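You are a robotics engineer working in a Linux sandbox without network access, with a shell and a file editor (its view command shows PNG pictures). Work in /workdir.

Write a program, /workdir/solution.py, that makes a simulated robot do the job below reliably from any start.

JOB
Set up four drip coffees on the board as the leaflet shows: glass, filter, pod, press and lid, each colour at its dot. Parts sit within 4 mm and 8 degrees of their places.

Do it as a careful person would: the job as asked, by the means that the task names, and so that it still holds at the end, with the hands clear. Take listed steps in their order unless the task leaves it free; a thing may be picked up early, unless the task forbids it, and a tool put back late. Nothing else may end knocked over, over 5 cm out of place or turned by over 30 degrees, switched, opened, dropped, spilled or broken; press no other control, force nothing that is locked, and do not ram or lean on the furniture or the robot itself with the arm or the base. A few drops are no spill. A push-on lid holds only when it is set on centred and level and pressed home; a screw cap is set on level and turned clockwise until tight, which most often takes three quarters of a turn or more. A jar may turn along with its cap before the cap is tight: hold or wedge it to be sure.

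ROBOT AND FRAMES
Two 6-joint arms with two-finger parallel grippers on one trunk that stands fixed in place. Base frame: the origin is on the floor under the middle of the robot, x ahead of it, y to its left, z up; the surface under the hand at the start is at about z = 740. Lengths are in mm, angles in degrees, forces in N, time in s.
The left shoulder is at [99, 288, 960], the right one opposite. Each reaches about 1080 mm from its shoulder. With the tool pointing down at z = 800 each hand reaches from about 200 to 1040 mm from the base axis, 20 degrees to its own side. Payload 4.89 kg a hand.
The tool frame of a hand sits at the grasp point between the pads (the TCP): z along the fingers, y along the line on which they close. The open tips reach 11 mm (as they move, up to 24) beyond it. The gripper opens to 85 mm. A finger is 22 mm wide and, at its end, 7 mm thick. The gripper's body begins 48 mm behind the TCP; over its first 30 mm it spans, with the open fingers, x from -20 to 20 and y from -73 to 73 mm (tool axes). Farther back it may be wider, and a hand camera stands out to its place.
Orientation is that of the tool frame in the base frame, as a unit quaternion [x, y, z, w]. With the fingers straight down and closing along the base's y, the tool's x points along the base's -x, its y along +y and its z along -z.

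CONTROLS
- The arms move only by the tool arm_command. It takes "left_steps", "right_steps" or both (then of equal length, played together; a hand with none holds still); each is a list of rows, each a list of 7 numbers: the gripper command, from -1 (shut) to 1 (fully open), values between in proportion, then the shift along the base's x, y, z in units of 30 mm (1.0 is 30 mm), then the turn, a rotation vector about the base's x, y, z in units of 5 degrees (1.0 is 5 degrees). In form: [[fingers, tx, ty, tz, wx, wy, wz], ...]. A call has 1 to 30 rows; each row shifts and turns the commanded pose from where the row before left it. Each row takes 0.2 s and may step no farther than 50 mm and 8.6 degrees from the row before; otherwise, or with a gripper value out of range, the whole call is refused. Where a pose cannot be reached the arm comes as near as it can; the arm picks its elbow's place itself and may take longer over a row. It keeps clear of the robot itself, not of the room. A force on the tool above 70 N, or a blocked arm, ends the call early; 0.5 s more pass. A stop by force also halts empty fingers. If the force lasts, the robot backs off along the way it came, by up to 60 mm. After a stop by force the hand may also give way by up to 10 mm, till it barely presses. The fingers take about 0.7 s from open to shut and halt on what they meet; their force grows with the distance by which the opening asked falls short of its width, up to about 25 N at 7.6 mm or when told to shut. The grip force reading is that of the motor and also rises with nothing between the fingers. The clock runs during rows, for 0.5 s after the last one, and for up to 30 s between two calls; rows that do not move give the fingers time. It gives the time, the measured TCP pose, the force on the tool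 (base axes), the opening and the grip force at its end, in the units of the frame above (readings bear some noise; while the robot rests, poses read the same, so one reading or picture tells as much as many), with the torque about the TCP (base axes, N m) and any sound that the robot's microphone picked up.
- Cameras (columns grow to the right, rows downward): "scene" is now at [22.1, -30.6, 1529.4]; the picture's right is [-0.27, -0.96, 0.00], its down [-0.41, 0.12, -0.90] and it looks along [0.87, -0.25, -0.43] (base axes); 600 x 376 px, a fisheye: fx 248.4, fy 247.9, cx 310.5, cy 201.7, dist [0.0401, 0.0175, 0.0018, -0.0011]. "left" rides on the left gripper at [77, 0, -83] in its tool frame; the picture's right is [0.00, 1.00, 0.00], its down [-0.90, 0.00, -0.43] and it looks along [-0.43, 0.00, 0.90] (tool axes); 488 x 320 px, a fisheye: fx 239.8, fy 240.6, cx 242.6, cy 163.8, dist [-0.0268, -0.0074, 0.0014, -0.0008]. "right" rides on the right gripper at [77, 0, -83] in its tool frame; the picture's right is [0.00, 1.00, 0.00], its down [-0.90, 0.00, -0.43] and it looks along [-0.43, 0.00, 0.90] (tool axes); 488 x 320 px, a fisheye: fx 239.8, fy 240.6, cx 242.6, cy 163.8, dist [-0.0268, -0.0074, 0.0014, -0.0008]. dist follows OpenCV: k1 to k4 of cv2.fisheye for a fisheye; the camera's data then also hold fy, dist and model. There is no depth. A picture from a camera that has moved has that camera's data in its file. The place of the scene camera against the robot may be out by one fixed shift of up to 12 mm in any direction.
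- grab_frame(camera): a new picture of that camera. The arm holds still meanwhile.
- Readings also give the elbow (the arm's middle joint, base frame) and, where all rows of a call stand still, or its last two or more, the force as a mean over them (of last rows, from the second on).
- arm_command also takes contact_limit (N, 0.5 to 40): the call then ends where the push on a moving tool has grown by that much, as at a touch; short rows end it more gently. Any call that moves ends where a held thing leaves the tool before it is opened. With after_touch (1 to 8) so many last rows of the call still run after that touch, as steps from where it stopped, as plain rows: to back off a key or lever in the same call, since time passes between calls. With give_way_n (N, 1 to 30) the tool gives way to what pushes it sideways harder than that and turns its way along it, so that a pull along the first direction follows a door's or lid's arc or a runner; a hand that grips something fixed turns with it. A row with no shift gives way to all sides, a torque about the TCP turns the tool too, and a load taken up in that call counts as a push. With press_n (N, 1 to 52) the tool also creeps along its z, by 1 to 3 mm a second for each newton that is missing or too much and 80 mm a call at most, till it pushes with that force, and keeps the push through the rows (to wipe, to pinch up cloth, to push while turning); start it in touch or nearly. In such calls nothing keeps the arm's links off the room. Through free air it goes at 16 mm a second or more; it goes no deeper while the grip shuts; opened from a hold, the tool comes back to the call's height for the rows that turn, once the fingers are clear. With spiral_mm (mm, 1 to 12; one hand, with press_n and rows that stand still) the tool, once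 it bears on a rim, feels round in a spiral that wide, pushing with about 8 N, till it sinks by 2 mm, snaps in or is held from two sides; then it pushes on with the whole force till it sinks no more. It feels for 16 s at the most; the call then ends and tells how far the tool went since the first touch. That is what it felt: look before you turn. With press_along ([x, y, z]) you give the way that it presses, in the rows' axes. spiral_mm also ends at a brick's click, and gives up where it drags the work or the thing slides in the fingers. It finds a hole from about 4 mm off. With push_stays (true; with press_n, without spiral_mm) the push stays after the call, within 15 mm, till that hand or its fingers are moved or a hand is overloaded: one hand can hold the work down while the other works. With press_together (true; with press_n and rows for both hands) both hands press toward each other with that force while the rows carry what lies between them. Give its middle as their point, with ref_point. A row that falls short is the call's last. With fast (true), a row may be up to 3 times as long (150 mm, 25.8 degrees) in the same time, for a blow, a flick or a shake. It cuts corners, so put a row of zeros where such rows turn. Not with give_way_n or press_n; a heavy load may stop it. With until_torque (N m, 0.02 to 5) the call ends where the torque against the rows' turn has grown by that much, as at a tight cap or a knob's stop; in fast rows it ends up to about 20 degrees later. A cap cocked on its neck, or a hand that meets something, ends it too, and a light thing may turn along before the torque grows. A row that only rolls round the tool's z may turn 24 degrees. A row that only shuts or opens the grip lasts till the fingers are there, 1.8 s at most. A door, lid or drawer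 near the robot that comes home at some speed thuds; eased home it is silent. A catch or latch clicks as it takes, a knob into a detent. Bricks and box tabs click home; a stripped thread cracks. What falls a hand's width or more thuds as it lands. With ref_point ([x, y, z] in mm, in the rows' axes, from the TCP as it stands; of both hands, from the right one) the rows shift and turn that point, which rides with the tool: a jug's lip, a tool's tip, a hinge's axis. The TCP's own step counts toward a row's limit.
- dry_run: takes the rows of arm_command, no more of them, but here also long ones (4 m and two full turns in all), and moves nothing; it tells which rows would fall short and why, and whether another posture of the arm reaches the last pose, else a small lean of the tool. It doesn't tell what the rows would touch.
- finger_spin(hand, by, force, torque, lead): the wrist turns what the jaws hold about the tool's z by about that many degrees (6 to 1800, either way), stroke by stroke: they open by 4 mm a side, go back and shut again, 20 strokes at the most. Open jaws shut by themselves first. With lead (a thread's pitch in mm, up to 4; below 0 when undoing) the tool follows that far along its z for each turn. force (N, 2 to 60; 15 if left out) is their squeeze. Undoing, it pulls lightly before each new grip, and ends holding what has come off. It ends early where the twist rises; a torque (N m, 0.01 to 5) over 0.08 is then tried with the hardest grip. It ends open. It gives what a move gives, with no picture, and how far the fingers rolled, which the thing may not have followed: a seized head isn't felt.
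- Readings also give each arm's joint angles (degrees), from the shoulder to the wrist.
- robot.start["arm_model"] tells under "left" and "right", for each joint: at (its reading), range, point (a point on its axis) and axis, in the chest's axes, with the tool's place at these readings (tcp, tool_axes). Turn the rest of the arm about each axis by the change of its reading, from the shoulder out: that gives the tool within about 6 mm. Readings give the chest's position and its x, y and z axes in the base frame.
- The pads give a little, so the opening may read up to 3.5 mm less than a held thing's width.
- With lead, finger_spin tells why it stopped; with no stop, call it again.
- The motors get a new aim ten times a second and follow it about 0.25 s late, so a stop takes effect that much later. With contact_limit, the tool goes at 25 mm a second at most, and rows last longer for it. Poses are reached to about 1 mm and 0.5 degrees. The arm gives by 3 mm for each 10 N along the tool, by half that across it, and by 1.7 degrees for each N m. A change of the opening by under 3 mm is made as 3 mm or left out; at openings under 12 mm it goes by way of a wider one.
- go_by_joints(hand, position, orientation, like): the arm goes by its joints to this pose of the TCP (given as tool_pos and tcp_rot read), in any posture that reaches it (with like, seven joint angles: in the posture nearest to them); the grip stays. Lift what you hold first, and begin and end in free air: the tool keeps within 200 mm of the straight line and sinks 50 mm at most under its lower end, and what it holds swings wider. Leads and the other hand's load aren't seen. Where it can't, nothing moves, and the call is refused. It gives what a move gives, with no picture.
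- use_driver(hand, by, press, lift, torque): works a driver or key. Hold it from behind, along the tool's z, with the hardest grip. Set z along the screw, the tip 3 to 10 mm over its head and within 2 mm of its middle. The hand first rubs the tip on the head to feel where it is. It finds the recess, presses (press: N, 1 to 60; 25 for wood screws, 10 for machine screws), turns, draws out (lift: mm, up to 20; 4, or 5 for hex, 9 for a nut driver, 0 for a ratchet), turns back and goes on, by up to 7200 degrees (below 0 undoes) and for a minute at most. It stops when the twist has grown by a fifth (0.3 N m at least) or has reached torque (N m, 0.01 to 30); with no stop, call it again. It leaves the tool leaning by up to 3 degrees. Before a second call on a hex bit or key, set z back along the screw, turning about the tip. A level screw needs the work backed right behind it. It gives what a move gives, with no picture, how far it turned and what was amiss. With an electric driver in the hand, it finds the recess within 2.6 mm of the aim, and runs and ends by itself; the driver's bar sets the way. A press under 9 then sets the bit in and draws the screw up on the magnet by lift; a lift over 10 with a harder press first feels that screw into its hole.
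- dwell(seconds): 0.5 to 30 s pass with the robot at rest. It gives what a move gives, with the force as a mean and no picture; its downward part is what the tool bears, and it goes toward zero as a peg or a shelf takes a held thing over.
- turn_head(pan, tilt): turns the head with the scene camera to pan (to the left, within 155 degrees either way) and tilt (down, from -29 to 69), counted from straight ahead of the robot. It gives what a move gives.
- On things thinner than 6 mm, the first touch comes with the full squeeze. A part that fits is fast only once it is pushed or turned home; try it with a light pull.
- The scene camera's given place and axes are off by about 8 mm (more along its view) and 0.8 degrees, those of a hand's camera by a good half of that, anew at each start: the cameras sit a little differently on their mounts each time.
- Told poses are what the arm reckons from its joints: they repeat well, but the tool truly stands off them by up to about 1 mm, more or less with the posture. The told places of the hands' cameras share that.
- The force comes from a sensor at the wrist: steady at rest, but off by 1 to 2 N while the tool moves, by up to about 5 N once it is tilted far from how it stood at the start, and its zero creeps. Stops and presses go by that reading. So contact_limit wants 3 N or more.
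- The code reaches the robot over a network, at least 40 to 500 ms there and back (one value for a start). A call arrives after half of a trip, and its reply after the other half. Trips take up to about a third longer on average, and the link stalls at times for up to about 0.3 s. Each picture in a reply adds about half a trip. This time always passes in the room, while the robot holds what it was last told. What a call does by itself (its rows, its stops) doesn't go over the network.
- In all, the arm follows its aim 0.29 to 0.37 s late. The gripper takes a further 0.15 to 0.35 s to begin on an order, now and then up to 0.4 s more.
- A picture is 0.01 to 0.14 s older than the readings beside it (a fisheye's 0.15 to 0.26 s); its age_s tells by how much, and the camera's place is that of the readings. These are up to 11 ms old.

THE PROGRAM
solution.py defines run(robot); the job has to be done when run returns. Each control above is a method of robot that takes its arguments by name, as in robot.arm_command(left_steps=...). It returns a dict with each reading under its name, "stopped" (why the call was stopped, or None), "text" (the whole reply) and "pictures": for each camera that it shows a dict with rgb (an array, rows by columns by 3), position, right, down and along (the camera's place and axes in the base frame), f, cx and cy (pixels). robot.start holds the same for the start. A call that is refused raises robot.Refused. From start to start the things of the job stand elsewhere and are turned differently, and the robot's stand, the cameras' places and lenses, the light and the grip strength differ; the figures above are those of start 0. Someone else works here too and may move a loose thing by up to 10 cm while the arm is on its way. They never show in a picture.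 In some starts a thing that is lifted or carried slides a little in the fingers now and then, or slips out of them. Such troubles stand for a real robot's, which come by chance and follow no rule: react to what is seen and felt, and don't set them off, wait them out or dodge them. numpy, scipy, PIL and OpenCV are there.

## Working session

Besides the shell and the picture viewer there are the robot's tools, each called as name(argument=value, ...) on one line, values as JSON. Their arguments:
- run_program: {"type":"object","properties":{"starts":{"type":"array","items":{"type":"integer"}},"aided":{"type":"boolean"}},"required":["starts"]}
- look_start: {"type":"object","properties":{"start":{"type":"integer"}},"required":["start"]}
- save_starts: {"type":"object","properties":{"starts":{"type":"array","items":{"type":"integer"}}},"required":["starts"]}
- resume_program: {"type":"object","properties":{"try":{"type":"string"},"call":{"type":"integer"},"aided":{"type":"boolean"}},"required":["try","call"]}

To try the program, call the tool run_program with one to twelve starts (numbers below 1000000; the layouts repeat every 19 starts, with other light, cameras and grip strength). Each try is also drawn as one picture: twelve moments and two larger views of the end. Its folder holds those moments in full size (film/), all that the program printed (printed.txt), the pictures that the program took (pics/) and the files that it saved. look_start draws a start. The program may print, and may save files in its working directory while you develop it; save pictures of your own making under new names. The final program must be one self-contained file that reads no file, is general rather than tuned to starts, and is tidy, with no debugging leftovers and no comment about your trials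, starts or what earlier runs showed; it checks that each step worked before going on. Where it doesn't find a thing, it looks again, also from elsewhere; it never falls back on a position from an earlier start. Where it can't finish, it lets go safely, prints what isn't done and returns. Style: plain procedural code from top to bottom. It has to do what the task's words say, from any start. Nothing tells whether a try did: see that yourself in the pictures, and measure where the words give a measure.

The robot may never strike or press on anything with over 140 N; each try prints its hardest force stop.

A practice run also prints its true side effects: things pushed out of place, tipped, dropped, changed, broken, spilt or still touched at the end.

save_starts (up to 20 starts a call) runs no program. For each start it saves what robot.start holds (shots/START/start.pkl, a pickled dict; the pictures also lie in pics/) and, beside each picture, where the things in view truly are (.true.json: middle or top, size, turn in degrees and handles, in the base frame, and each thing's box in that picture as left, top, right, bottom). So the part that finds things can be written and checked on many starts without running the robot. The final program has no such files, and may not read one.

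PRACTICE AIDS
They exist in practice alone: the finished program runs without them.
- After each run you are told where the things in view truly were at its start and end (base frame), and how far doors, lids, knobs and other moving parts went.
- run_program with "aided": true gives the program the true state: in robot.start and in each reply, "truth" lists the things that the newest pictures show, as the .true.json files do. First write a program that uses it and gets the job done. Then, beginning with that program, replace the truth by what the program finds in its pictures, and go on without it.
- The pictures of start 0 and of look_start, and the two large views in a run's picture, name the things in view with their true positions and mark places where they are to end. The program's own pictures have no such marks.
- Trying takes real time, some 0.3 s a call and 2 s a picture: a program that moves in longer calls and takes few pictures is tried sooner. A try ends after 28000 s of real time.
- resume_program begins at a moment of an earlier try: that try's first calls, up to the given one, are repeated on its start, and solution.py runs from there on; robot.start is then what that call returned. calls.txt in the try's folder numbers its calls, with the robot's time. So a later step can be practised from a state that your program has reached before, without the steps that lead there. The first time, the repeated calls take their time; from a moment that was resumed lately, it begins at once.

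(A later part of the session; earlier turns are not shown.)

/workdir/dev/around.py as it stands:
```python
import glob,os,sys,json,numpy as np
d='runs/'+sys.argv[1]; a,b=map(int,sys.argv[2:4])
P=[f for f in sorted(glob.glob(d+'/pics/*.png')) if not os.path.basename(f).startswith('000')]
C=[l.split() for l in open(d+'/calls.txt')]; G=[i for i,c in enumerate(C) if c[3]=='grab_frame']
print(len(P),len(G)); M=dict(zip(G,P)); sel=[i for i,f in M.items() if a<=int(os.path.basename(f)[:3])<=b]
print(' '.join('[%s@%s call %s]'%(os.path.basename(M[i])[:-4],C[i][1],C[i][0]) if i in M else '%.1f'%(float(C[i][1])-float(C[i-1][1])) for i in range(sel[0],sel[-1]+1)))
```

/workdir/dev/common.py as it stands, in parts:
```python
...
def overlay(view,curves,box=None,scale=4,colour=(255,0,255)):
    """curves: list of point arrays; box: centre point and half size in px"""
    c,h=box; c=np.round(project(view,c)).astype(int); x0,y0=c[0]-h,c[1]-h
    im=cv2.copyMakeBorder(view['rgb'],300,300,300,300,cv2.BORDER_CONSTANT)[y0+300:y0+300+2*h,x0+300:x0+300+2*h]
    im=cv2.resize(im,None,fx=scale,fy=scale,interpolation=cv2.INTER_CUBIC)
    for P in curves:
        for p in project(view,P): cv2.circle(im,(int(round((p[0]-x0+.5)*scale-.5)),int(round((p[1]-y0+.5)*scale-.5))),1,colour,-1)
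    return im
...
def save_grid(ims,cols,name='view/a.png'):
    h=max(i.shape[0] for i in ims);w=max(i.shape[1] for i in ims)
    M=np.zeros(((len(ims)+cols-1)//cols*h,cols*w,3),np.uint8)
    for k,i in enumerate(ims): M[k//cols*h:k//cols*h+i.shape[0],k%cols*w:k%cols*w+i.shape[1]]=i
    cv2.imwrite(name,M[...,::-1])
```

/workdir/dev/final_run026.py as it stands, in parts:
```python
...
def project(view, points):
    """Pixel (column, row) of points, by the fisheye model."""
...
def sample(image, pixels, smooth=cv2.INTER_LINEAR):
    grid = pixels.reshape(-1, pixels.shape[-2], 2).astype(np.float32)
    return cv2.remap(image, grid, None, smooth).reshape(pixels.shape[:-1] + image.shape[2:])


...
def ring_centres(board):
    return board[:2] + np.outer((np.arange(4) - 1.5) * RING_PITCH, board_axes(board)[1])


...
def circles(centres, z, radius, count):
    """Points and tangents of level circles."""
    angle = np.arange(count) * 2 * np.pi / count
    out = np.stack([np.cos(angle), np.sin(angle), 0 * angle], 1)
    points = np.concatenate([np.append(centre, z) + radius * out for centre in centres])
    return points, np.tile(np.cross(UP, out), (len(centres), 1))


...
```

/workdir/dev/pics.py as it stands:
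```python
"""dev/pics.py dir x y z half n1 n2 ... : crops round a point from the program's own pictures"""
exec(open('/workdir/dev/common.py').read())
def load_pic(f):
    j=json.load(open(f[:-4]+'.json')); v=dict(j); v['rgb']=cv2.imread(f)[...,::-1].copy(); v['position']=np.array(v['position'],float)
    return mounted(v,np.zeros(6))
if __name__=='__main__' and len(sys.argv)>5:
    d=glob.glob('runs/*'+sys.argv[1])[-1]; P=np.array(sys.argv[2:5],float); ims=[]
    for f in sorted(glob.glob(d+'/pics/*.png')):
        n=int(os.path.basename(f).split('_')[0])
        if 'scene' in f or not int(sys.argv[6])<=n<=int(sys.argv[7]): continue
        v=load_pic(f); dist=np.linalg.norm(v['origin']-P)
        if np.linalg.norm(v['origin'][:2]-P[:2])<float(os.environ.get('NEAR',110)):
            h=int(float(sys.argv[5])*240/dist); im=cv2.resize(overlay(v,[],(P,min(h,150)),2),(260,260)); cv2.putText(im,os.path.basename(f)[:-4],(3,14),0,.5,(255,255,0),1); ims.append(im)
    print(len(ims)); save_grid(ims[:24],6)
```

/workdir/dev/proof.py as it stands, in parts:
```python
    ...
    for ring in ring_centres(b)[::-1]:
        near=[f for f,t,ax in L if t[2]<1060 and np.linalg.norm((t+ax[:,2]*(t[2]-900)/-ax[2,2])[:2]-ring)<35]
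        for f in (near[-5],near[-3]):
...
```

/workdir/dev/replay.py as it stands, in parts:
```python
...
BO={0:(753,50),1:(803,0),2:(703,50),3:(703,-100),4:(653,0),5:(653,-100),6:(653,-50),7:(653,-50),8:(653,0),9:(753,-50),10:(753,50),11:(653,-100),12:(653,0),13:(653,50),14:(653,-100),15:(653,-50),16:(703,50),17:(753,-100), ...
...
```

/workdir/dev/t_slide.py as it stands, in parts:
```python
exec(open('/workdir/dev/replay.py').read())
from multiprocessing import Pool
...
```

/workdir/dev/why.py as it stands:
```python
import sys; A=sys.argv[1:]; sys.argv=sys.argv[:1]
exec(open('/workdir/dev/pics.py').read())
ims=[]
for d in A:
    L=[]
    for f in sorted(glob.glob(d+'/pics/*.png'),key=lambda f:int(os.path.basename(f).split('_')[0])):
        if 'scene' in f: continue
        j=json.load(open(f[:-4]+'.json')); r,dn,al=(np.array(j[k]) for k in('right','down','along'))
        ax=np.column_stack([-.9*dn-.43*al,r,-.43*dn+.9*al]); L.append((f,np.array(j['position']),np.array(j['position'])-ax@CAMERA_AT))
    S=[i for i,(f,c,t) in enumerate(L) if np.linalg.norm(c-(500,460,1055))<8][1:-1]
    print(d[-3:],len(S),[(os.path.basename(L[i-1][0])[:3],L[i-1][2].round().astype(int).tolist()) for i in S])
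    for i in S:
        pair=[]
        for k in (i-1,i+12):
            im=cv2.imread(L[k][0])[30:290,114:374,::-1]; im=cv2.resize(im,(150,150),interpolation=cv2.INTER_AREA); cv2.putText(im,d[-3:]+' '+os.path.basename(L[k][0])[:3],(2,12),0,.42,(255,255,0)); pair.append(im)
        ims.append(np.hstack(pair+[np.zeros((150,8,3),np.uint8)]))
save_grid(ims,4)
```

run_program(starts=[217,218,219,220,221,222,223,224,225,226,227,228])

```text
start 217: the program ran to its end; ended at 770 s after 450 calls; force stops 0; side effects: none; picture: runs/029_start217/film.png
truly, at the start (base frame, mm): coffee glass middle [811.0, 174.0, 783.0], turned 116.0 degrees; drip filter middle [661.0, -272.0, 771.0], turned -7.0 degrees; coffee pod middle [505.0, 441.0, 749.0], turned -73.0 degrees; filter press middle [503.0, 76.0, 756.0], turned -74.0 degrees; filter lid middle [507.0, -408.0, 754.0], turned -96.0 degrees; coffee glass middle [786.0, -288.0, 783.0], turned 114.0 degrees; drip filter middle [627.0, 272.0, 771.0], turned -81.0 degrees; coffee pod middle [525.0, 321.0, 749.0], turned 129.0 degrees; filter press middle [495.0, -19.0, 756.0], turned 65.0 degrees; filter lid middle [512.0, -304.0, 754.0], turned -72.0 degrees; coffee glass middle [799.0, 342.0, 783.0], turned -11.0 degrees; drip filter middle [648.0, -402.0, 771.0], turned 19.0 degrees; coffee pod middle [526.0, 243.0, 749.0], turned -92.0 degrees; filter press middle [532.0, -117.0, 756.0], turned -96.0 degrees; filter lid middle [795.0, -25.0, 754.0], turned 153.0 degrees; coffee glass middle [800.0, -419.0, 783.0], turned 175.0 degrees
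truly, at the end (base frame, mm): coffee glass middle [652.0, 49.0, 801.0], turned 87.0 degrees; drip filter middle [654.0, 147.0, 867.0], turned 52.0 degrees; filter lid middle [654.0, 147.0, 906.0], turned -44.0 degrees; coffee glass middle [654.0, -49.0, 801.0], turned 152.0 degrees; drip filter middle [653.0, 49.0, 867.0], turned -110.0 degrees; filter lid middle [654.0, 49.0, 906.0], turned -43.0 degrees; coffee glass middle [653.0, 147.0, 801.0], turned -33.0 degrees; drip filter middle [654.0, -49.0, 867.0], turned 63.0 degrees; filter lid middle [654.0, -50.0, 906.0], turned 138.0 degrees; coffee glass middle [653.0, -147.0, 801.0], turned -163.0 degrees; drip filter middle [653.0, -147.0, 867.0], turned -54.0 degrees; filter lid middle [654.0, -146.0, 906.0], turned -37.0 degrees

start 218: the program ran to its end; ended at 938 s after 454 calls; force stops 0; side effects: none; picture: runs/029_start218/film.png
truly, at the start (base frame, mm): coffee glass middle [903.0, 148.0, 783.0], turned 36.0 degrees; drip filter middle [744.0, -356.0, 771.0], turned 91.0 degrees; coffee pod middle [638.0, 426.0, 749.0], turned 22.0 degrees; filter press middle [613.0, 14.0, 756.0], turned 134.0 degrees; filter lid middle [727.0, -456.0, 754.0], turned -124.0 degrees; coffee glass middle [913.0, -300.0, 783.0], turned -33.0 degrees; drip filter middle [765.0, 285.0, 771.0], turned -53.0 degrees; coffee pod middle [639.0, 301.0, 749.0], turned 1.0 degrees; filter press middle [639.0, -153.0, 756.0], turned -92.0 degrees; filter lid middle [627.0, -362.0, 754.0], turned -89.0 degrees; coffee glass middle [912.0, 362.0, 783.0], turned -48.0 degrees; drip filter middle [601.0, -562.0, 771.0], turned -71.0 degrees; coffee pod middle [607.0, 232.0, 749.0], turned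 -170.0 degrees; filter press middle [560.0, -150.0, 756.0], turned 17.0 degrees; filter lid middle [889.0, 22.0, 754.0], turned 144.0 degrees; coffee glass middle [845.0, -397.0, 783.0], turned -16.0 degrees
truly, at the end (base frame, mm): coffee glass middle [753.0, -2.0, 801.0], turned 22.0 degrees; drip filter middle [754.0, 97.0, 867.0], turned 124.0 degrees; filter lid middle [754.0, 97.0, 906.0], turned -79.0 degrees; coffee glass middle [752.0, -99.0, 801.0], turned -2.0 degrees; drip filter middle [753.0, -2.0, 867.0], turned -82.0 degrees; filter lid middle [754.0, -1.0, 906.0], turned -59.0 degrees; coffee glass middle [753.0, 97.0, 801.0], turned -86.0 degrees; drip filter middle [753.0, -99.0, 867.0], turned -11.0 degrees; filter lid middle [753.0, -100.0, 906.0], turned -178.0 degrees; coffee glass middle [754.0, -197.0, 801.0], turned 28.0 degrees; drip filter middle [753.0, -197.0, 867.0], turned 57.0 degrees; filter lid middle [754.0, -197.0, 906.0], turned 91.0 degrees

start 219: the program ran to its end; ended at 702 s after 423 calls; force stops 0; side effects: none; picture: runs/029_start219/film.png
truly, at the start (base frame, mm): coffee glass middle [883.0, 281.0, 783.0], turned 170.0 degrees; drip filter middle [726.0, -243.0, 771.0], turned -180.0 degrees; coffee pod middle [644.0, 460.0, 749.0], turned 53.0 degrees; filter press middle [617.0, 107.0, 756.0], turned -166.0 degrees; filter lid middle [615.0, -358.0, 754.0], turned -83.0 degrees; coffee glass middle [863.0, -178.0, 783.0], turned 55.0 degrees; drip filter middle [783.0, 368.0, 771.0], turned 173.0 degrees; coffee pod middle [557.0, 398.0, 749.0], turned -166.0 degrees; filter press middle [587.0, 31.0, 756.0], turned -102.0 degrees; filter lid middle [614.0, -263.0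, 754.0], turned -103.0 degrees; coffee glass middle [969.0, 448.0, 783.0], turned 165.0 degrees; drip filter middle [773.0, -357.0, 771.0], turned -59.0 degrees; coffee pod middle [618.0, 318.0, 749.0], turned 173.0 degrees; filter press middle [623.0, -61.0, 756.0], turned 18.0 degrees; filter lid middle [892.0, 123.0, 754.0], turned -92.0 degrees; coffee glass middle [900.0, -289.0, 783.0], turned 142.0 degrees
truly, at the end (base frame, mm): coffee glass middle [752.0, 98.0, 801.0], turned 133.0 degrees; drip filter middle [753.0, 195.0, 867.0], turned -143.0 degrees; filter lid middle [753.0, 195.0, 906.0], turned -40.0 degrees; coffee glass middle [753.0, 2.0, 801.0], turned 85.0 degrees; drip filter middle [753.0, 97.0, 867.0], turned 135.0 degrees; filter lid middle [753.0, 98.0, 906.0], turned -72.0 degrees; coffee glass middle [753.0, 196.0, 801.0], turned 150.0 degrees; drip filter middle [754.0, 1.0, 867.0], turned -21.0 degrees; filter lid middle [753.0, 0.0, 906.0], turned -54.0 degrees; coffee glass middle [752.0, -98.0, 801.0], turned 161.0 degrees; drip filter middle [753.0, -99.0, 867.0], turned 157.0 degrees; filter lid middle [754.0, -100.0, 906.0], turned 91.0 degrees

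start 220: the program ran to its end; ended at 888 s after 452 calls; force stops 0; side effects: none; picture: runs/029_start220/film.png
truly, at the start (base frame, mm): coffee glass middle [769.0, 114.0, 783.0], turned 22.0 degrees; drip filter middle [571.0, -391.0, 771.0], turned -83.0 degrees; coffee pod middle [617.0, 431.0, 749.0], turned -55.0 degrees; filter press middle [475.0, -29.0, 756.0], turned 84.0 degrees; filter lid middle [537.0, -512.0, 754.0], turned -4.0 degrees; coffee glass middle [841.0, -287.0, 783.0], turned 86.0 degrees; drip filter middle [606.0, 175.0, 771.0], turned -91.0 degrees; coffee pod middle [572.0, 318.0, 749.0], turned -30.0 degrees; filter press middle [467.0, -140.0, 756.0], turned -93.0 degrees; filter lid middle [476.0, -380.0, 754.0], turned 174.0 degrees; coffee glass middle [745.0, 406.0, 783.0], turned 44.0 degrees; drip filter middle [690.0, -393.0, 771.0], turned -87.0 degrees; coffee pod middle [488.0, 242.0, 749.0], turned 167.0 degrees; filter press middle [486.0, -216.0, 756.0], turned -142.0 degrees; filter lid middle [785.0, -20.0, 754.0], turned 86.0 degrees; coffee glass middle [861.0, -465.0, 783.0], turned 124.0 degrees
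truly, at the end (base frame, mm): coffee glass middle [653.0, -52.0, 801.0], turned -1.0 degrees; drip filter middle [654.0, 46.0, 867.0], turned -38.0 degrees; filter lid middle [654.0, 46.0, 906.0], turned 56.0 degrees; coffee glass middle [652.0, -149.0, 801.0], turned 135.0 degrees; drip filter middle [653.0, -51.0, 867.0], turned -106.0 degrees; filter lid middle [653.0, -51.0, 906.0], turned -148.0 degrees; coffee glass middle [653.0, 46.0, 801.0], turned 14.0 degrees; drip filter middle [653.0, -149.0, 867.0], turned -50.0 degrees; filter lid middle [653.0, -148.0, 906.0], turned 56.0 degrees; coffee glass middle [653.0, -247.0, 801.0], turned 139.0 degrees; drip filter middle [654.0, -248.0, 867.0], turned -53.0 degrees; filter lid middle [653.0, -247.0, 906.0], turned -141.0 degrees

start 221: the program ran to its end; ended at 782 s after 453 calls; force stops 0; side effects: none; picture: runs/029_start221/film.png
truly, at the start (base frame, mm): coffee glass middle [833.0, 244.0, 783.0], turned 162.0 degrees; drip filter middle [687.0, -274.0, 771.0], turned -81.0 degrees; coffee pod middle [516.0, 409.0, 749.0], turned -1.0 degrees; filter press middle [505.0, 49.0, 756.0], turned -67.0 degrees; filter lid middle [546.0, -529.0, 754.0], turned 6.0 degrees; coffee glass middle [811.0, -262.0, 783.0], turned -66.0 degrees; drip filter middle [702.0, 307.0, 771.0], turned -89.0 degrees; coffee pod middle [584.0, 317.0, 749.0], turned 147.0 degrees; filter press middle [520.0, -40.0, 756.0], turned -27.0 degrees; filter lid middle [566.0, -277.0, 754.0], turned 41.0 degrees; coffee glass middle [875.0, 336.0, 783.0], turned -173.0 degrees; drip filter middle [624.0, -383.0, 771.0], turned -96.0 degrees; coffee pod middle [500.0, 273.0, 749.0], turned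 -97.0 degrees; filter press middle [469.0, -127.0, 756.0], turned -83.0 degrees; filter lid middle [784.0, 43.0, 754.0], turned -32.0 degrees; coffee glass middle [746.0, -486.0, 783.0], turned 143.0 degrees
truly, at the end (base frame, mm): coffee glass middle [652.0, 50.0, 801.0], turned 117.0 degrees; drip filter middle [654.0, 147.0, 867.0], turned -43.0 degrees; filter lid middle [654.0, 147.0, 906.0], turned 73.0 degrees; coffee glass middle [654.0, -48.0, 801.0], turned -29.0 degrees; drip filter middle [652.0, 49.0, 867.0], turned -119.0 degrees; filter lid middle [653.0, 48.0, 906.0], turned 71.0 degrees; coffee glass middle [653.0, 146.0, 801.0], turned 156.0 degrees; drip filter middle [653.0, -48.0, 867.0], turned -58.0 degrees; filter lid middle [654.0, -48.0, 906.0], turned -25.0 degrees; coffee glass middle [653.0, -147.0, 801.0], turned 172.0 degrees; drip filter middle [652.0, -147.0, 867.0], turned -4.0 degrees; filter lid middle [653.0, -147.0, 906.0], turned -40.0 degrees

start 222: the program ran to its end; ended at 680 s after 422 calls; force stops 0; side effects: none; picture: runs/029_start222/film.png
truly, at the start (base frame, mm): coffee glass middle [776.0, 351.0, 783.0], turned -12.0 degrees; drip filter middle [614.0, -252.0, 771.0], turned -62.0 degrees; coffee pod middle [475.0, 439.0, 749.0], turned -105.0 degrees; filter press middle [507.0, 88.0, 756.0], turned -84.0 degrees; filter lid middle [515.0, -367.0, 754.0], turned -169.0 degrees; coffee glass middle [831.0, -232.0, 783.0], turned -155.0 degrees; drip filter middle [653.0, 353.0, 771.0], turned -100.0 degrees; coffee pod middle [555.0, 369.0, 749.0], turned -96.0 degrees; filter press middle [516.0, 16.0, 756.0], turned -86.0 degrees; filter lid middle [492.0, -274.0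, 754.0], turned -64.0 degrees; coffee glass middle [866.0, 415.0, 783.0], turned 115.0 degrees; drip filter middle [691.0, -394.0, 771.0], turned -140.0 degrees; coffee pod middle [486.0, 270.0, 749.0], turned -128.0 degrees; filter press middle [479.0, -86.0, 756.0], turned -88.0 degrees; filter lid middle [791.0, 109.0, 754.0], turned -2.0 degrees; coffee glass middle [828.0, -331.0, 783.0], turned -25.0 degrees
truly, at the end (base frame, mm): coffee glass middle [652.0, 197.0, 801.0], turned -57.0 degrees; drip filter middle [653.0, 197.0, 867.0], turned -24.0 degrees; filter lid middle [654.0, 197.0, 906.0], turned -124.0 degrees; coffee glass middle [652.0, 1.0, 801.0], turned -162.0 degrees; drip filter middle [653.0, 100.0, 867.0], turned -138.0 degrees; filter lid middle [653.0, 101.0, 906.0], turned -34.0 degrees; coffee glass middle [652.0, 100.0, 801.0], turned 93.0 degrees; drip filter middle [652.0, 1.0, 867.0], turned -103.0 degrees; filter lid middle [651.0, 0.0, 906.0], turned -2.0 degrees; coffee glass middle [653.0, -96.0, 801.0], turned 12.0 degrees; drip filter middle [653.0, -97.0, 867.0], turned 144.0 degrees; filter lid middle [654.0, -97.0, 906.0], turned -172.0 degrees

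start 223: the program ran to its end; ended at 713 s after 461 calls; force stops 0; side effects: none; picture: runs/029_start223/film.png
truly, at the start (base frame, mm): coffee glass middle [778.0, 105.0, 783.0], turned -20.0 degrees; drip filter middle [609.0, -411.0, 771.0], turned -97.0 degrees; coffee pod middle [542.0, 324.0, 749.0], turned -80.0 degrees; filter press middle [503.0, -55.0, 756.0], turned 21.0 degrees; filter lid middle [547.0, -507.0, 754.0], turned -172.0 degrees; coffee glass middle [760.0, -393.0, 783.0], turned -101.0 degrees; drip filter middle [661.0, 180.0, 771.0], turned -107.0 degrees; coffee pod middle [565.0, 213.0, 749.0], turned 78.0 degrees; filter press middle [495.0, -128.0, 756.0], turned -90.0 degrees; filter lid middle [491.0, -409.0, 754.0], turned -76.0 degrees; coffee glass middle [910.0, 251.0, 783.0], turned -154.0 degrees; drip filter middle [698.0, -607.0, 771.0], turned -132.0 degrees; coffee pod middle [519.0, 112.0, 749.0], turned -98.0 degrees; filter press middle [520.0, -203.0, 756.0], turned 119.0 degrees; filter lid middle [770.0, -76.0, 754.0], turned -127.0 degrees; coffee glass middle [853.0, -555.0, 783.0], turned -35.0 degrees
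truly, at the end (base frame, mm): coffee glass middle [654.0, -52.0, 801.0], turned -43.0 degrees; drip filter middle [654.0, 47.0, 867.0], turned -52.0 degrees; filter lid middle [654.0, 48.0, 906.0], turned -119.0 degrees; coffee glass middle [652.0, -148.0, 801.0], turned -60.0 degrees; drip filter middle [655.0, -52.0, 867.0], turned -115.0 degrees; filter lid middle [654.0, -52.0, 906.0], turned -38.0 degrees; coffee glass middle [654.0, 46.0, 801.0], turned -177.0 degrees; drip filter middle [653.0, -149.0, 867.0], turned -72.0 degrees; filter lid middle [653.0, -149.0, 906.0], turned -60.0 degrees; coffee glass middle [652.0, -246.0, 801.0], turned -13.0 degrees; drip filter middle [653.0, -247.0, 867.0], turned 140.0 degrees; filter lid middle [653.0, -247.0, 906.0], turned -86.0 degrees

start 224: the program ran to its end; ended at 758 s after 460 calls; force stops 0; side effects: none; picture: runs/029_start224/film.png
truly, at the start (base frame, mm): coffee glass middle [813.0, 132.0, 783.0], turned 178.0 degrees; drip filter middle [674.0, -327.0, 771.0], turned -74.0 degrees; coffee pod middle [567.0, 379.0, 749.0], turned -21.0 degrees; filter press middle [518.0, 2.0, 756.0], turned -92.0 degrees; filter lid middle [560.0, -391.0, 754.0], turned -115.0 degrees; coffee glass middle [793.0, -300.0, 783.0], turned 19.0 degrees; drip filter middle [625.0, 223.0, 771.0], turned -80.0 degrees; coffee pod middle [510.0, 268.0, 749.0], turned -119.0 degrees; filter press middle [464.0, -93.0, 756.0], turned -97.0 degrees; filter lid middle [437.0, -315.0, 754.0], turned 27.0 degrees; coffee glass middle [782.0, 254.0, 783.0], turned -37.0 degrees; drip filter middle [676.0, -537.0, 771.0], turned -100.0 degrees; coffee pod middle [457.0, 185.0, 749.0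], turned -169.0 degrees; filter press middle [477.0, -172.0, 756.0], turned -83.0 degrees; filter lid middle [804.0, 1.0, 754.0], turned 51.0 degrees; coffee glass middle [908.0, -354.0, 783.0], turned -26.0 degrees
truly, at the end (base frame, mm): coffee glass middle [653.0, -1.0, 801.0], turned 155.0 degrees; drip filter middle [654.0, 99.0, 867.0], turned -36.0 degrees; filter lid middle [653.0, 99.0, 906.0], turned -70.0 degrees; coffee glass middle [653.0, -196.0, 801.0], turned 49.0 degrees; drip filter middle [653.0, 0.0, 867.0], turned -107.0 degrees; filter lid middle [655.0, -1.0, 906.0], turned 57.0 degrees; coffee glass middle [653.0, 97.0, 801.0], turned -75.0 degrees; drip filter middle [654.0, -99.0, 867.0], turned -48.0 degrees; filter lid middle [653.0, -99.0, 906.0], turned 51.0 degrees; coffee glass middle [653.0, -98.0, 801.0], turned -3.0 degrees; drip filter middle [653.0, -197.0, 867.0], turned -153.0 degrees; filter lid middle [653.0, -197.0, 906.0], turned 175.0 degrees

start 225: the program ran to its end; ended at 792 s after 499 calls; force stops 0; side effects: none; picture: runs/029_start225/film.png
truly, at the start (base frame, mm): coffee glass middle [871.0, 228.0, 783.0], turned -76.0 degrees; drip filter middle [721.0, -235.0, 771.0], turned -88.0 degrees; coffee pod middle [540.0, 453.0, 749.0], turned 147.0 degrees; filter press middle [545.0, 105.0, 756.0], turned -90.0 degrees; filter lid middle [528.0, -363.0, 754.0], turned -102.0 degrees; coffee glass middle [846.0, -201.0, 783.0], turned 75.0 degrees; drip filter middle [806.0, 345.0, 771.0], turned -59.0 degrees; coffee pod middle [637.0, 402.0, 749.0], turned -58.0 degrees; filter press middle [581.0, 28.0, 756.0], turned 95.0 degrees; filter lid middle [570.0, -246.0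, 754.0], turned -167.0 degrees; coffee glass middle [882.0, 489.0, 783.0], turned 140.0 degrees; drip filter middle [727.0, -348.0, 771.0], turned -102.0 degrees; coffee pod middle [606.0, 303.0, 749.0], turned -94.0 degrees; filter press middle [545.0, -64.0, 756.0], turned 151.0 degrees; filter lid middle [856.0, 110.0, 754.0], turned 101.0 degrees; coffee glass middle [881.0, -291.0, 783.0], turned -109.0 degrees
truly, at the end (base frame, mm): coffee glass middle [702.0, 100.0, 801.0], turned -107.0 degrees; drip filter middle [703.0, 197.0, 867.0], turned -59.0 degrees; filter lid middle [704.0, 197.0, 906.0], turned -56.0 degrees; coffee glass middle [703.0, 2.0, 801.0], turned 106.0 degrees; drip filter middle [703.0, 99.0, 867.0], turned -106.0 degrees; filter lid middle [703.0, 100.0, 906.0], turned -144.0 degrees; coffee glass middle [702.0, 197.0, 801.0], turned 119.0 degrees; drip filter middle [704.0, 2.0, 867.0], turned -65.0 degrees; filter lid middle [703.0, 2.0, 906.0], turned 101.0 degrees; coffee glass middle [703.0, -96.0, 801.0], turned -79.0 degrees; drip filter middle [703.0, -97.0, 867.0], turned 36.0 degrees; filter lid middle [705.0, -97.0, 906.0], turned -20.0 degrees

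start 226: the program ran to its end; ended at 943 s after 474 calls; force stops 0; side effects: none; picture: runs/029_start226/film.png
truly, at the start (base frame, mm): coffee glass middle [874.0, 126.0, 783.0], turned -87.0 degrees; drip filter middle [706.0, -389.0, 771.0], turned 104.0 degrees; coffee pod middle [599.0, 348.0, 749.0], turned -92.0 degrees; filter press middle [611.0, -55.0, 756.0], turned 61.0 degrees; filter lid middle [601.0, -518.0, 754.0], turned -76.0 degrees; coffee glass middle [819.0, -365.0, 783.0], turned -140.0 degrees; drip filter middle [733.0, 191.0, 771.0], turned -85.0 degrees; coffee pod middle [626.0, 257.0, 749.0], turned -173.0 degrees; filter press middle [595.0, -128.0, 756.0], turned -90.0 degrees; filter lid middle [606.0, -431.0, 754.0], turned -179.0 degrees; coffee glass middle [857.0, 251.0, 783.0], turned 37.0 degrees; drip filter middle [748.0, -518.0, 771.0], turned -72.0 degrees; coffee pod middle [641.0, 145.0, 749.0], turned -97.0 degrees; filter press middle [584.0, -214.0, 756.0], turned 45.0 degrees; filter lid middle [920.0, -2.0, 754.0], turned 82.0 degrees; coffee glass middle [860.0, -465.0, 783.0], turned -4.0 degrees
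truly, at the end (base frame, mm): coffee glass middle [753.0, -52.0, 801.0], turned -102.0 degrees; drip filter middle [753.0, 47.0, 867.0], turned 129.0 degrees; filter lid middle [754.0, 47.0, 906.0], turned -30.0 degrees; coffee glass middle [753.0, -248.0, 801.0], turned -98.0 degrees; drip filter middle [753.0, -51.0, 867.0], turned -115.0 degrees; filter lid middle [753.0, -52.0, 906.0], turned -149.0 degrees; coffee glass middle [752.0, 46.0, 801.0], turned -1.0 degrees; drip filter middle [753.0, -149.0, 867.0], turned -20.0 degrees; filter lid middle [753.0, -149.0, 906.0], turned 99.0 degrees; coffee glass middle [753.0, -150.0, 801.0], turned 48.0 degrees; drip filter middle [754.0, -247.0, 867.0], turned 100.0 degrees; filter lid middle [754.0, -248.0, 906.0], turned 35.0 degrees

start 227: the program ran to its end; ended at 866 s after 464 calls; force stops 0; side effects: none; picture: runs/029_start227/film.png
truly, at the start (base frame, mm): coffee glass middle [747.0, 330.0, 783.0], turned 57.0 degrees; drip filter middle [648.0, -305.0, 771.0], turned -79.0 degrees; coffee pod middle [496.0, 393.0, 749.0], turned 103.0 degrees; filter press middle [439.0, -7.0, 756.0], turned 158.0 degrees; filter lid middle [564.0, -517.0, 754.0], turned 131.0 degrees; coffee glass middle [829.0, -304.0, 783.0], turned -138.0 degrees; drip filter middle [617.0, 291.0, 771.0], turned -99.0 degrees; coffee pod middle [482.0, 307.0, 749.0], turned 116.0 degrees; filter press middle [526.0, 1.0, 756.0], turned 92.0 degrees; filter lid middle [517.0, -361.0, 754.0], turned -101.0 degrees; coffee glass middle [868.0, 371.0, 783.0], turned -5.0 degrees; drip filter middle [698.0, -463.0, 771.0], turned -164.0 degrees; coffee pod middle [541.0, 175.0, 749.0], turned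 -76.0 degrees; filter press middle [510.0, -117.0, 756.0], turned 92.0 degrees; filter lid middle [798.0, 66.0, 754.0], turned 108.0 degrees; coffee glass middle [864.0, -429.0, 783.0], turned 171.0 degrees
truly, at the end (base frame, mm): coffee glass middle [652.0, 147.0, 801.0], turned 13.0 degrees; drip filter middle [653.0, 147.0, 867.0], turned -41.0 degrees; filter lid middle [654.0, 148.0, 906.0], turned 180.0 degrees; coffee glass middle [654.0, -49.0, 801.0], turned -100.0 degrees; drip filter middle [653.0, 49.0, 867.0], turned -132.0 degrees; filter lid middle [654.0, 49.0, 906.0], turned -63.0 degrees; coffee glass middle [654.0, 49.0, 801.0], turned -29.0 degrees; drip filter middle [654.0, -49.0, 867.0], turned -119.0 degrees; filter lid middle [654.0, -49.0, 906.0], turned 93.0 degrees; coffee glass middle [654.0, -147.0, 801.0], turned -166.0 degrees; drip filter middle [653.0, -147.0, 867.0], turned -99.0 degrees; filter lid middle [653.0, -147.0, 906.0], turned 48.0 degrees

start 228: the program ran to its end; ended at 1145 s after 581 calls; force stops 0; side effects: none; picture: runs/029_start228/film.png
truly, at the start (base frame, mm): coffee glass middle [882.0, 275.0, 783.0], turned 144.0 degrees; drip filter middle [861.0, -234.0, 771.0], turned -81.0 degrees; coffee pod middle [843.0, 485.0, 749.0], turned -130.0 degrees; filter press middle [607.0, 85.0, 756.0], turned 148.0 degrees; filter lid middle [613.0, -355.0, 754.0], turned -68.0 degrees; coffee glass middle [870.0, -136.0, 783.0], turned -85.0 degrees; drip filter middle [721.0, 338.0, 771.0], turned -80.0 degrees; coffee pod middle [596.0, 392.0, 749.0], turned -109.0 degrees; filter press middle [604.0, 6.0, 756.0], turned -170.0 degrees; filter lid middle [709.0, -308.0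, 754.0], turned 175.0 degrees; coffee glass middle [973.0, 445.0, 783.0], turned 47.0 degrees; drip filter middle [807.0, -346.0, 771.0], turned -96.0 degrees; coffee pod middle [578.0, 306.0, 749.0], turned 110.0 degrees; filter press middle [595.0, -61.0, 756.0], turned -90.0 degrees; filter lid middle [887.0, 72.0, 754.0], turned -180.0 degrees; coffee glass middle [971.0, -368.0, 783.0], turned -93.0 degrees
truly, at the end (base frame, mm): coffee glass middle [753.0, 99.0, 801.0], turned 106.0 degrees; drip filter middle [753.0, 197.0, 867.0], turned -43.0 degrees; filter lid middle [754.0, 198.0, 906.0], turned -23.0 degrees; coffee glass middle [752.0, -97.0, 801.0], turned -91.0 degrees; drip filter middle [753.0, 99.0, 867.0], turned -118.0 degrees; filter lid middle [754.0, 98.0, 906.0], turned -150.0 degrees; coffee glass middle [752.0, 197.0, 801.0], turned 34.0 degrees; drip filter middle [752.0, 1.0, 867.0], turned -59.0 degrees; filter lid middle [753.0, 1.0, 906.0], turned -150.0 degrees; coffee glass middle [752.0, 1.0, 801.0], turned -19.0 degrees; drip filter middle [753.0, -97.0, 867.0], turned -129.0 degrees; filter lid middle [754.0, -97.0, 906.0], turned 35.0 degrees
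```

```bash
cd /workdir && cp solution.py dev/final_candidate.py && cat runs/029_*/printed.txt; sed -i 's/-ring)<35\]/-ring)<45]/; s/if t\[2\]<1060 and/if 880<t[2]<1100 and abs(t[2]-(1055-83))>0 and f not in tail and/; s/^    row=\[\]/    row=[]; tail={L[i+k][0] for i,(f,t,ax) in enumerate(L) if np.linalg.norm(t+ax@CAMERA_AT-(500,460,1055))<8 or np.linalg.norm(t+ax@CAMERA_AT-(445,570,1055))<8 for k in range(12)}/' dev/proof.py && python3 dev/proof.py runs/029_* && cp view/a.png view/proof29.png && python3 dev/why.py runs/029_* && cp view/a.png view/why29.png; for d in runs/029_*; do echo -n "${d: -3}:$(( $(ls $d/pics | wc -l)/2 )) "; done
```

```text
217 1 [('193', [625, 273, 865])]
218 1 [('157', [744, -354, 865])]
219 0 []
220 1 [('091', [840, -287, 886])]
221 1 [('114', [874, 337, 811])]
222 0 []
223 1 [('089', [763, -392, 886])]
224 1 [('201', [624, 224, 865])]
225 2 [('157', [688, 510, 790]), ('279', [545, 208, 768])]
226 1 [('051', [872, 127, 813])]
227 1 [('382', [566, -516, 777])]
228 3 [('051', [972, -368, 813]), ('226', [746, 443, 791]), ('538', [708, -308, 779])]
217:130 218:130 219:115 220:130 221:131 222:115 223:131 224:131 225:147 226:133 227:131 228:171 
```

View /workdir/view/proof29.png

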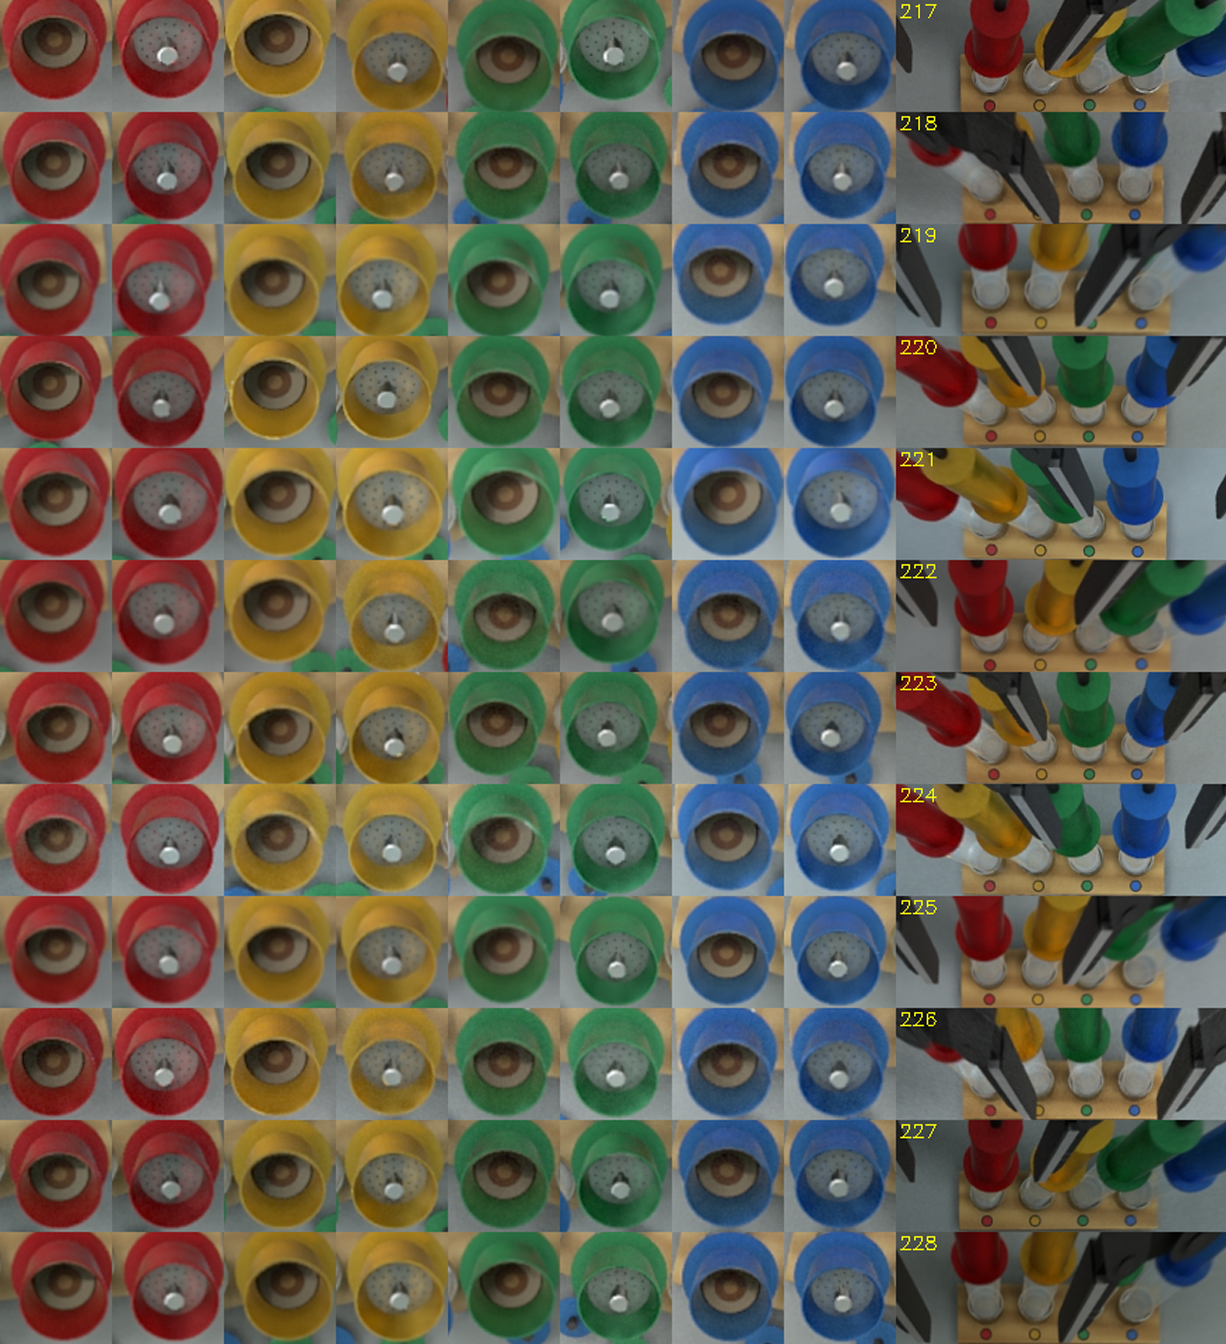

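View /workdir/view/why29.png

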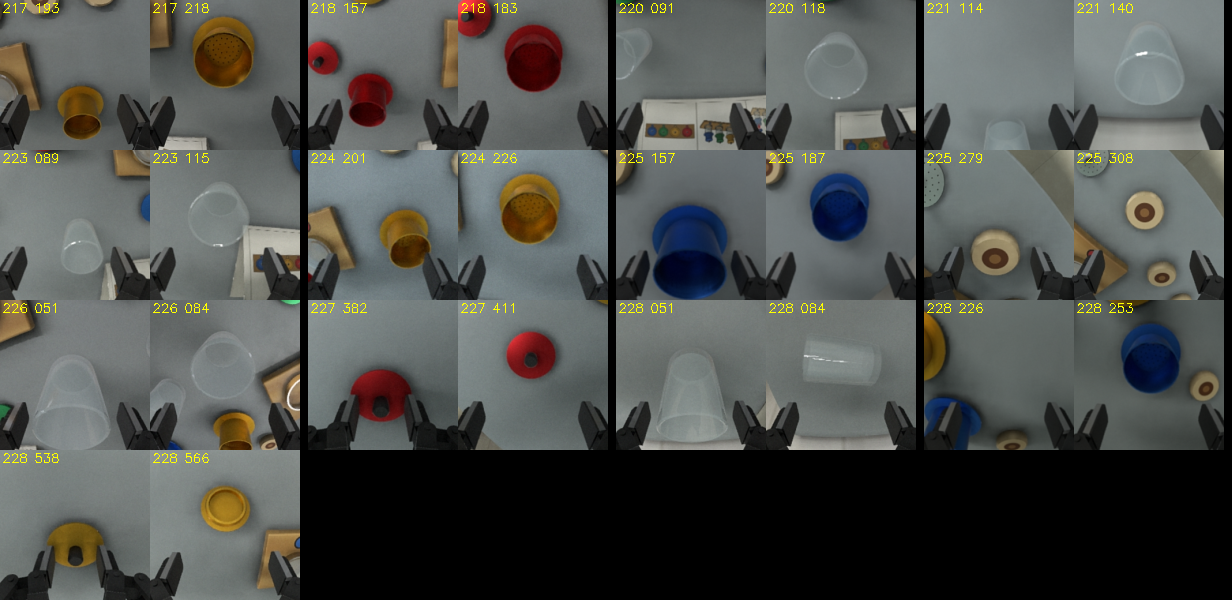

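```bash
cd /workdir && for a in "225 157 170" "225 279 290" "226 51 66" "227 382 392" "228 51 64" "228 538 548"; do set -- $a; echo -n "$1: "; python3 dev/around.py 029_start$1 $2 $3 | tail -1 | cut -c1-150; done; ls runs/029_start228/film; cat > /tmp/e.py <<'EOF'
exec(open('/workdir/dev/replay.py').read())
ims=[]
for d in sorted(glob.glob('runs/029_*')):
    b=np.array([*BO[int(d[-3:])%19],0.]); F=[f for f in sorted(glob.glob(d+'/pics/*.png')) if 'scene' not in f][-12:]
    row=[]
    for ring in ring_centres(b)[::-1]:
        P=np.append(ring,880.); V=[load_pic(f) for f in F[-6:]]
        def clear(v):
            px=project(v,circles([ring],900.,30.,12)[0]); c=sample(v['rgb'],px).astype(float); return (c.max(1)-c.min(1)>15).mean()-1e-4*np.linalg.norm(v['origin']-P)
        v=max(V,key=clear); row.append(cv2.resize(overlay(v,[],(P,int(62*240/np.linalg.norm(v['origin']-P))),1),(96,96)))
    im=np.uint8(255*(np.hstack(row)/255.)**.75); cv2.putText(im,d[-3:],(2,12),0,.45,(255,255,0)); ims.append(np.hstack([im,np.zeros((96,8,3),np.uint8)]))
save_grid(ims,3)
EOF
python3 /tmp/e.py
```

```text
225: [157_left@214.0 call 131] 2.3 2.0 1.6 1.0 2.3 1.8 [165_left@225.0 call 138] [166_right@225.1 call 139] 1.6 [168_left@226.8 call 141] [169_right@226.8 
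225: [279_right@391.9 call 242] 2.5 2.2 1.0 0.9 4.2 1.7 [287_left@404.5 call 249] [288_right@404.6 call 250] 1.7 [290_left@406.4 call 252]
226: [051_left@83.6 call 41] 2.7 1.8 1.2 1.3 4.0 2.2 [060_left@97.1 call 48] [061_right@97.7 call 49] 2.0 [064_left@100.1 call 51] [065_right@100.7 call 52
227: [382_right@642.9 call 336] 2.6 2.4 0.9 1.2 1.1 2.0 2.0 [390_left@655.4 call 344] [391_right@655.9 call 345]
228: [051_right@79.4 call 41] 2.7 1.8 1.2 1.2 3.9 2.0 [060_left@92.6 call 48] [061_right@93.1 call 49] 2.0 [063_left@95.4 call 51]
228: [538_right@974.5 call 485] 2.7 2.6 1.8 1.3 1.2 3.4 2.1 [546_left@990.0 call 493] [547_right@990.5 call 494]
00_0s.png
01_40s.png
02_90s.png
03_134s.png
04_192s.png
05_271s.png
06_385s.png
07_543s.png
08_748s.png
09_878s.png
10_1027s.png
11_1145s.png
```

View /workdir/view/a.png

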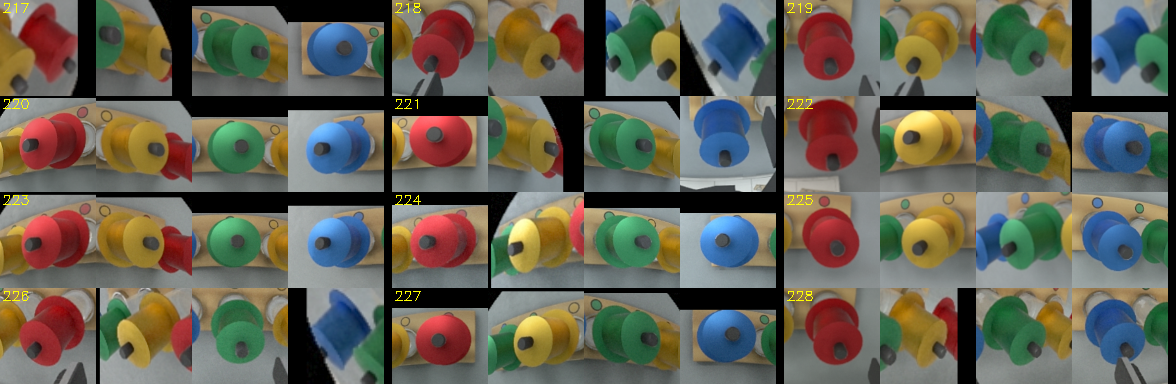

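View /workdir/runs/029_start228/film.png

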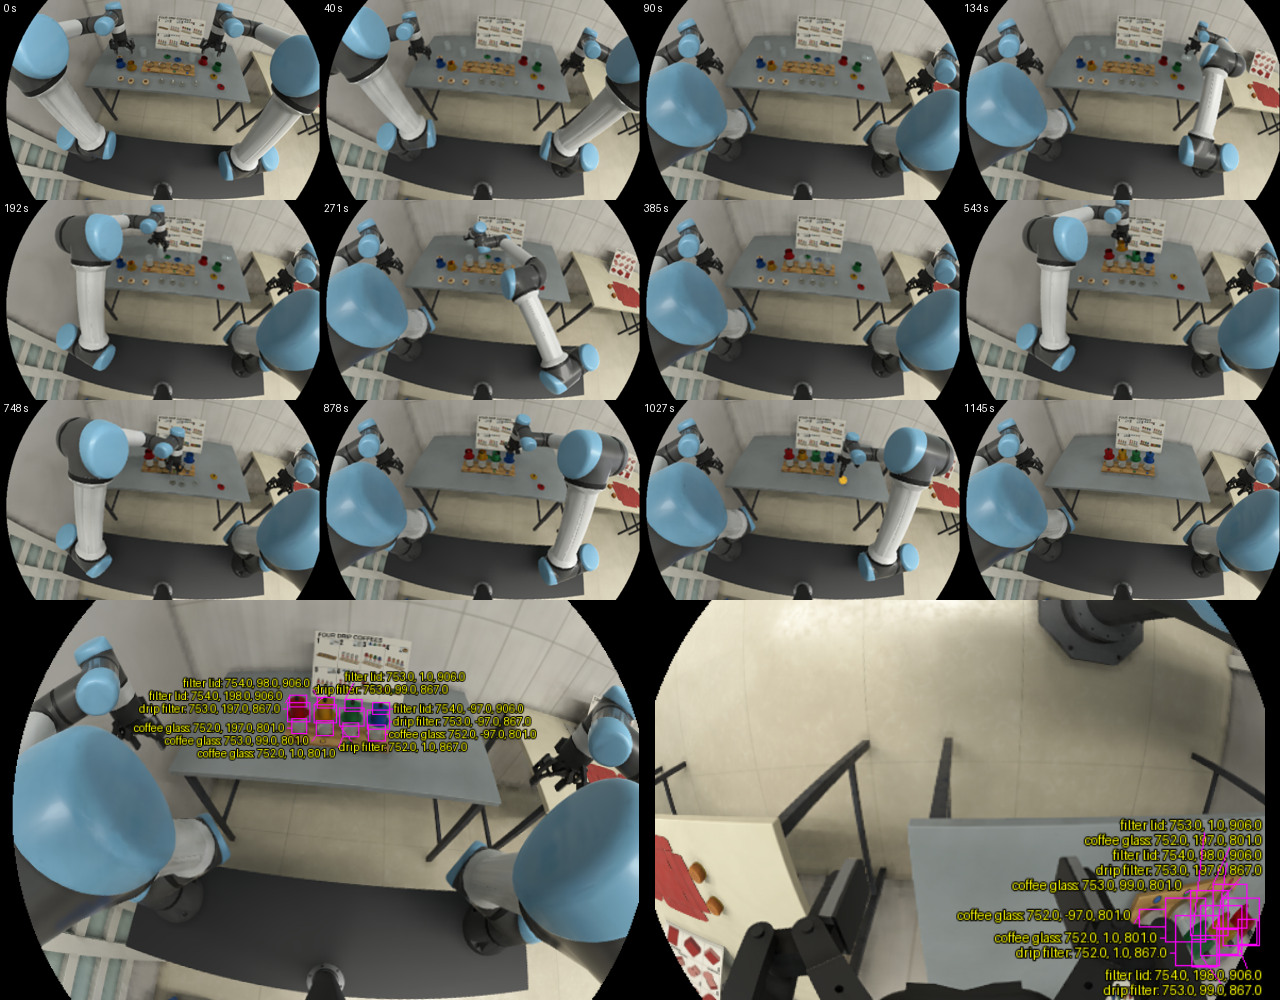

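```bash
cd /workdir && diff solution.py runs/029_start228/solution.py && echo "identical to tested" && python3 -m py_compile solution.py && grep -nE "open\(|pickle|imwrite|imread|truth|print\(|^class |^import|^from" solution.py; grep -niE "#.*(trial|start [0-9]|earlier run|debug|todo)" solution.py; wc -l solution.py
```

```text
identical to tested
5:import itertools
7:import cv2
8:import numpy as np
9:from scipy.ndimage import gaussian_filter1d, maximum_filter
10:from scipy.optimize import least_squares, linear_sum_assignment
11:from scipy.spatial import Delaunay
12:from scipy.spatial.transform import Rotation, Slerp
1579:        print("The board was not found.")
1603:        print("A call was refused:", refusal)
1611:            print(f"Not done at ring {slot + 1} from the right:", ", ".join(STEPS[len(stack):]))
1611 solution.py
```

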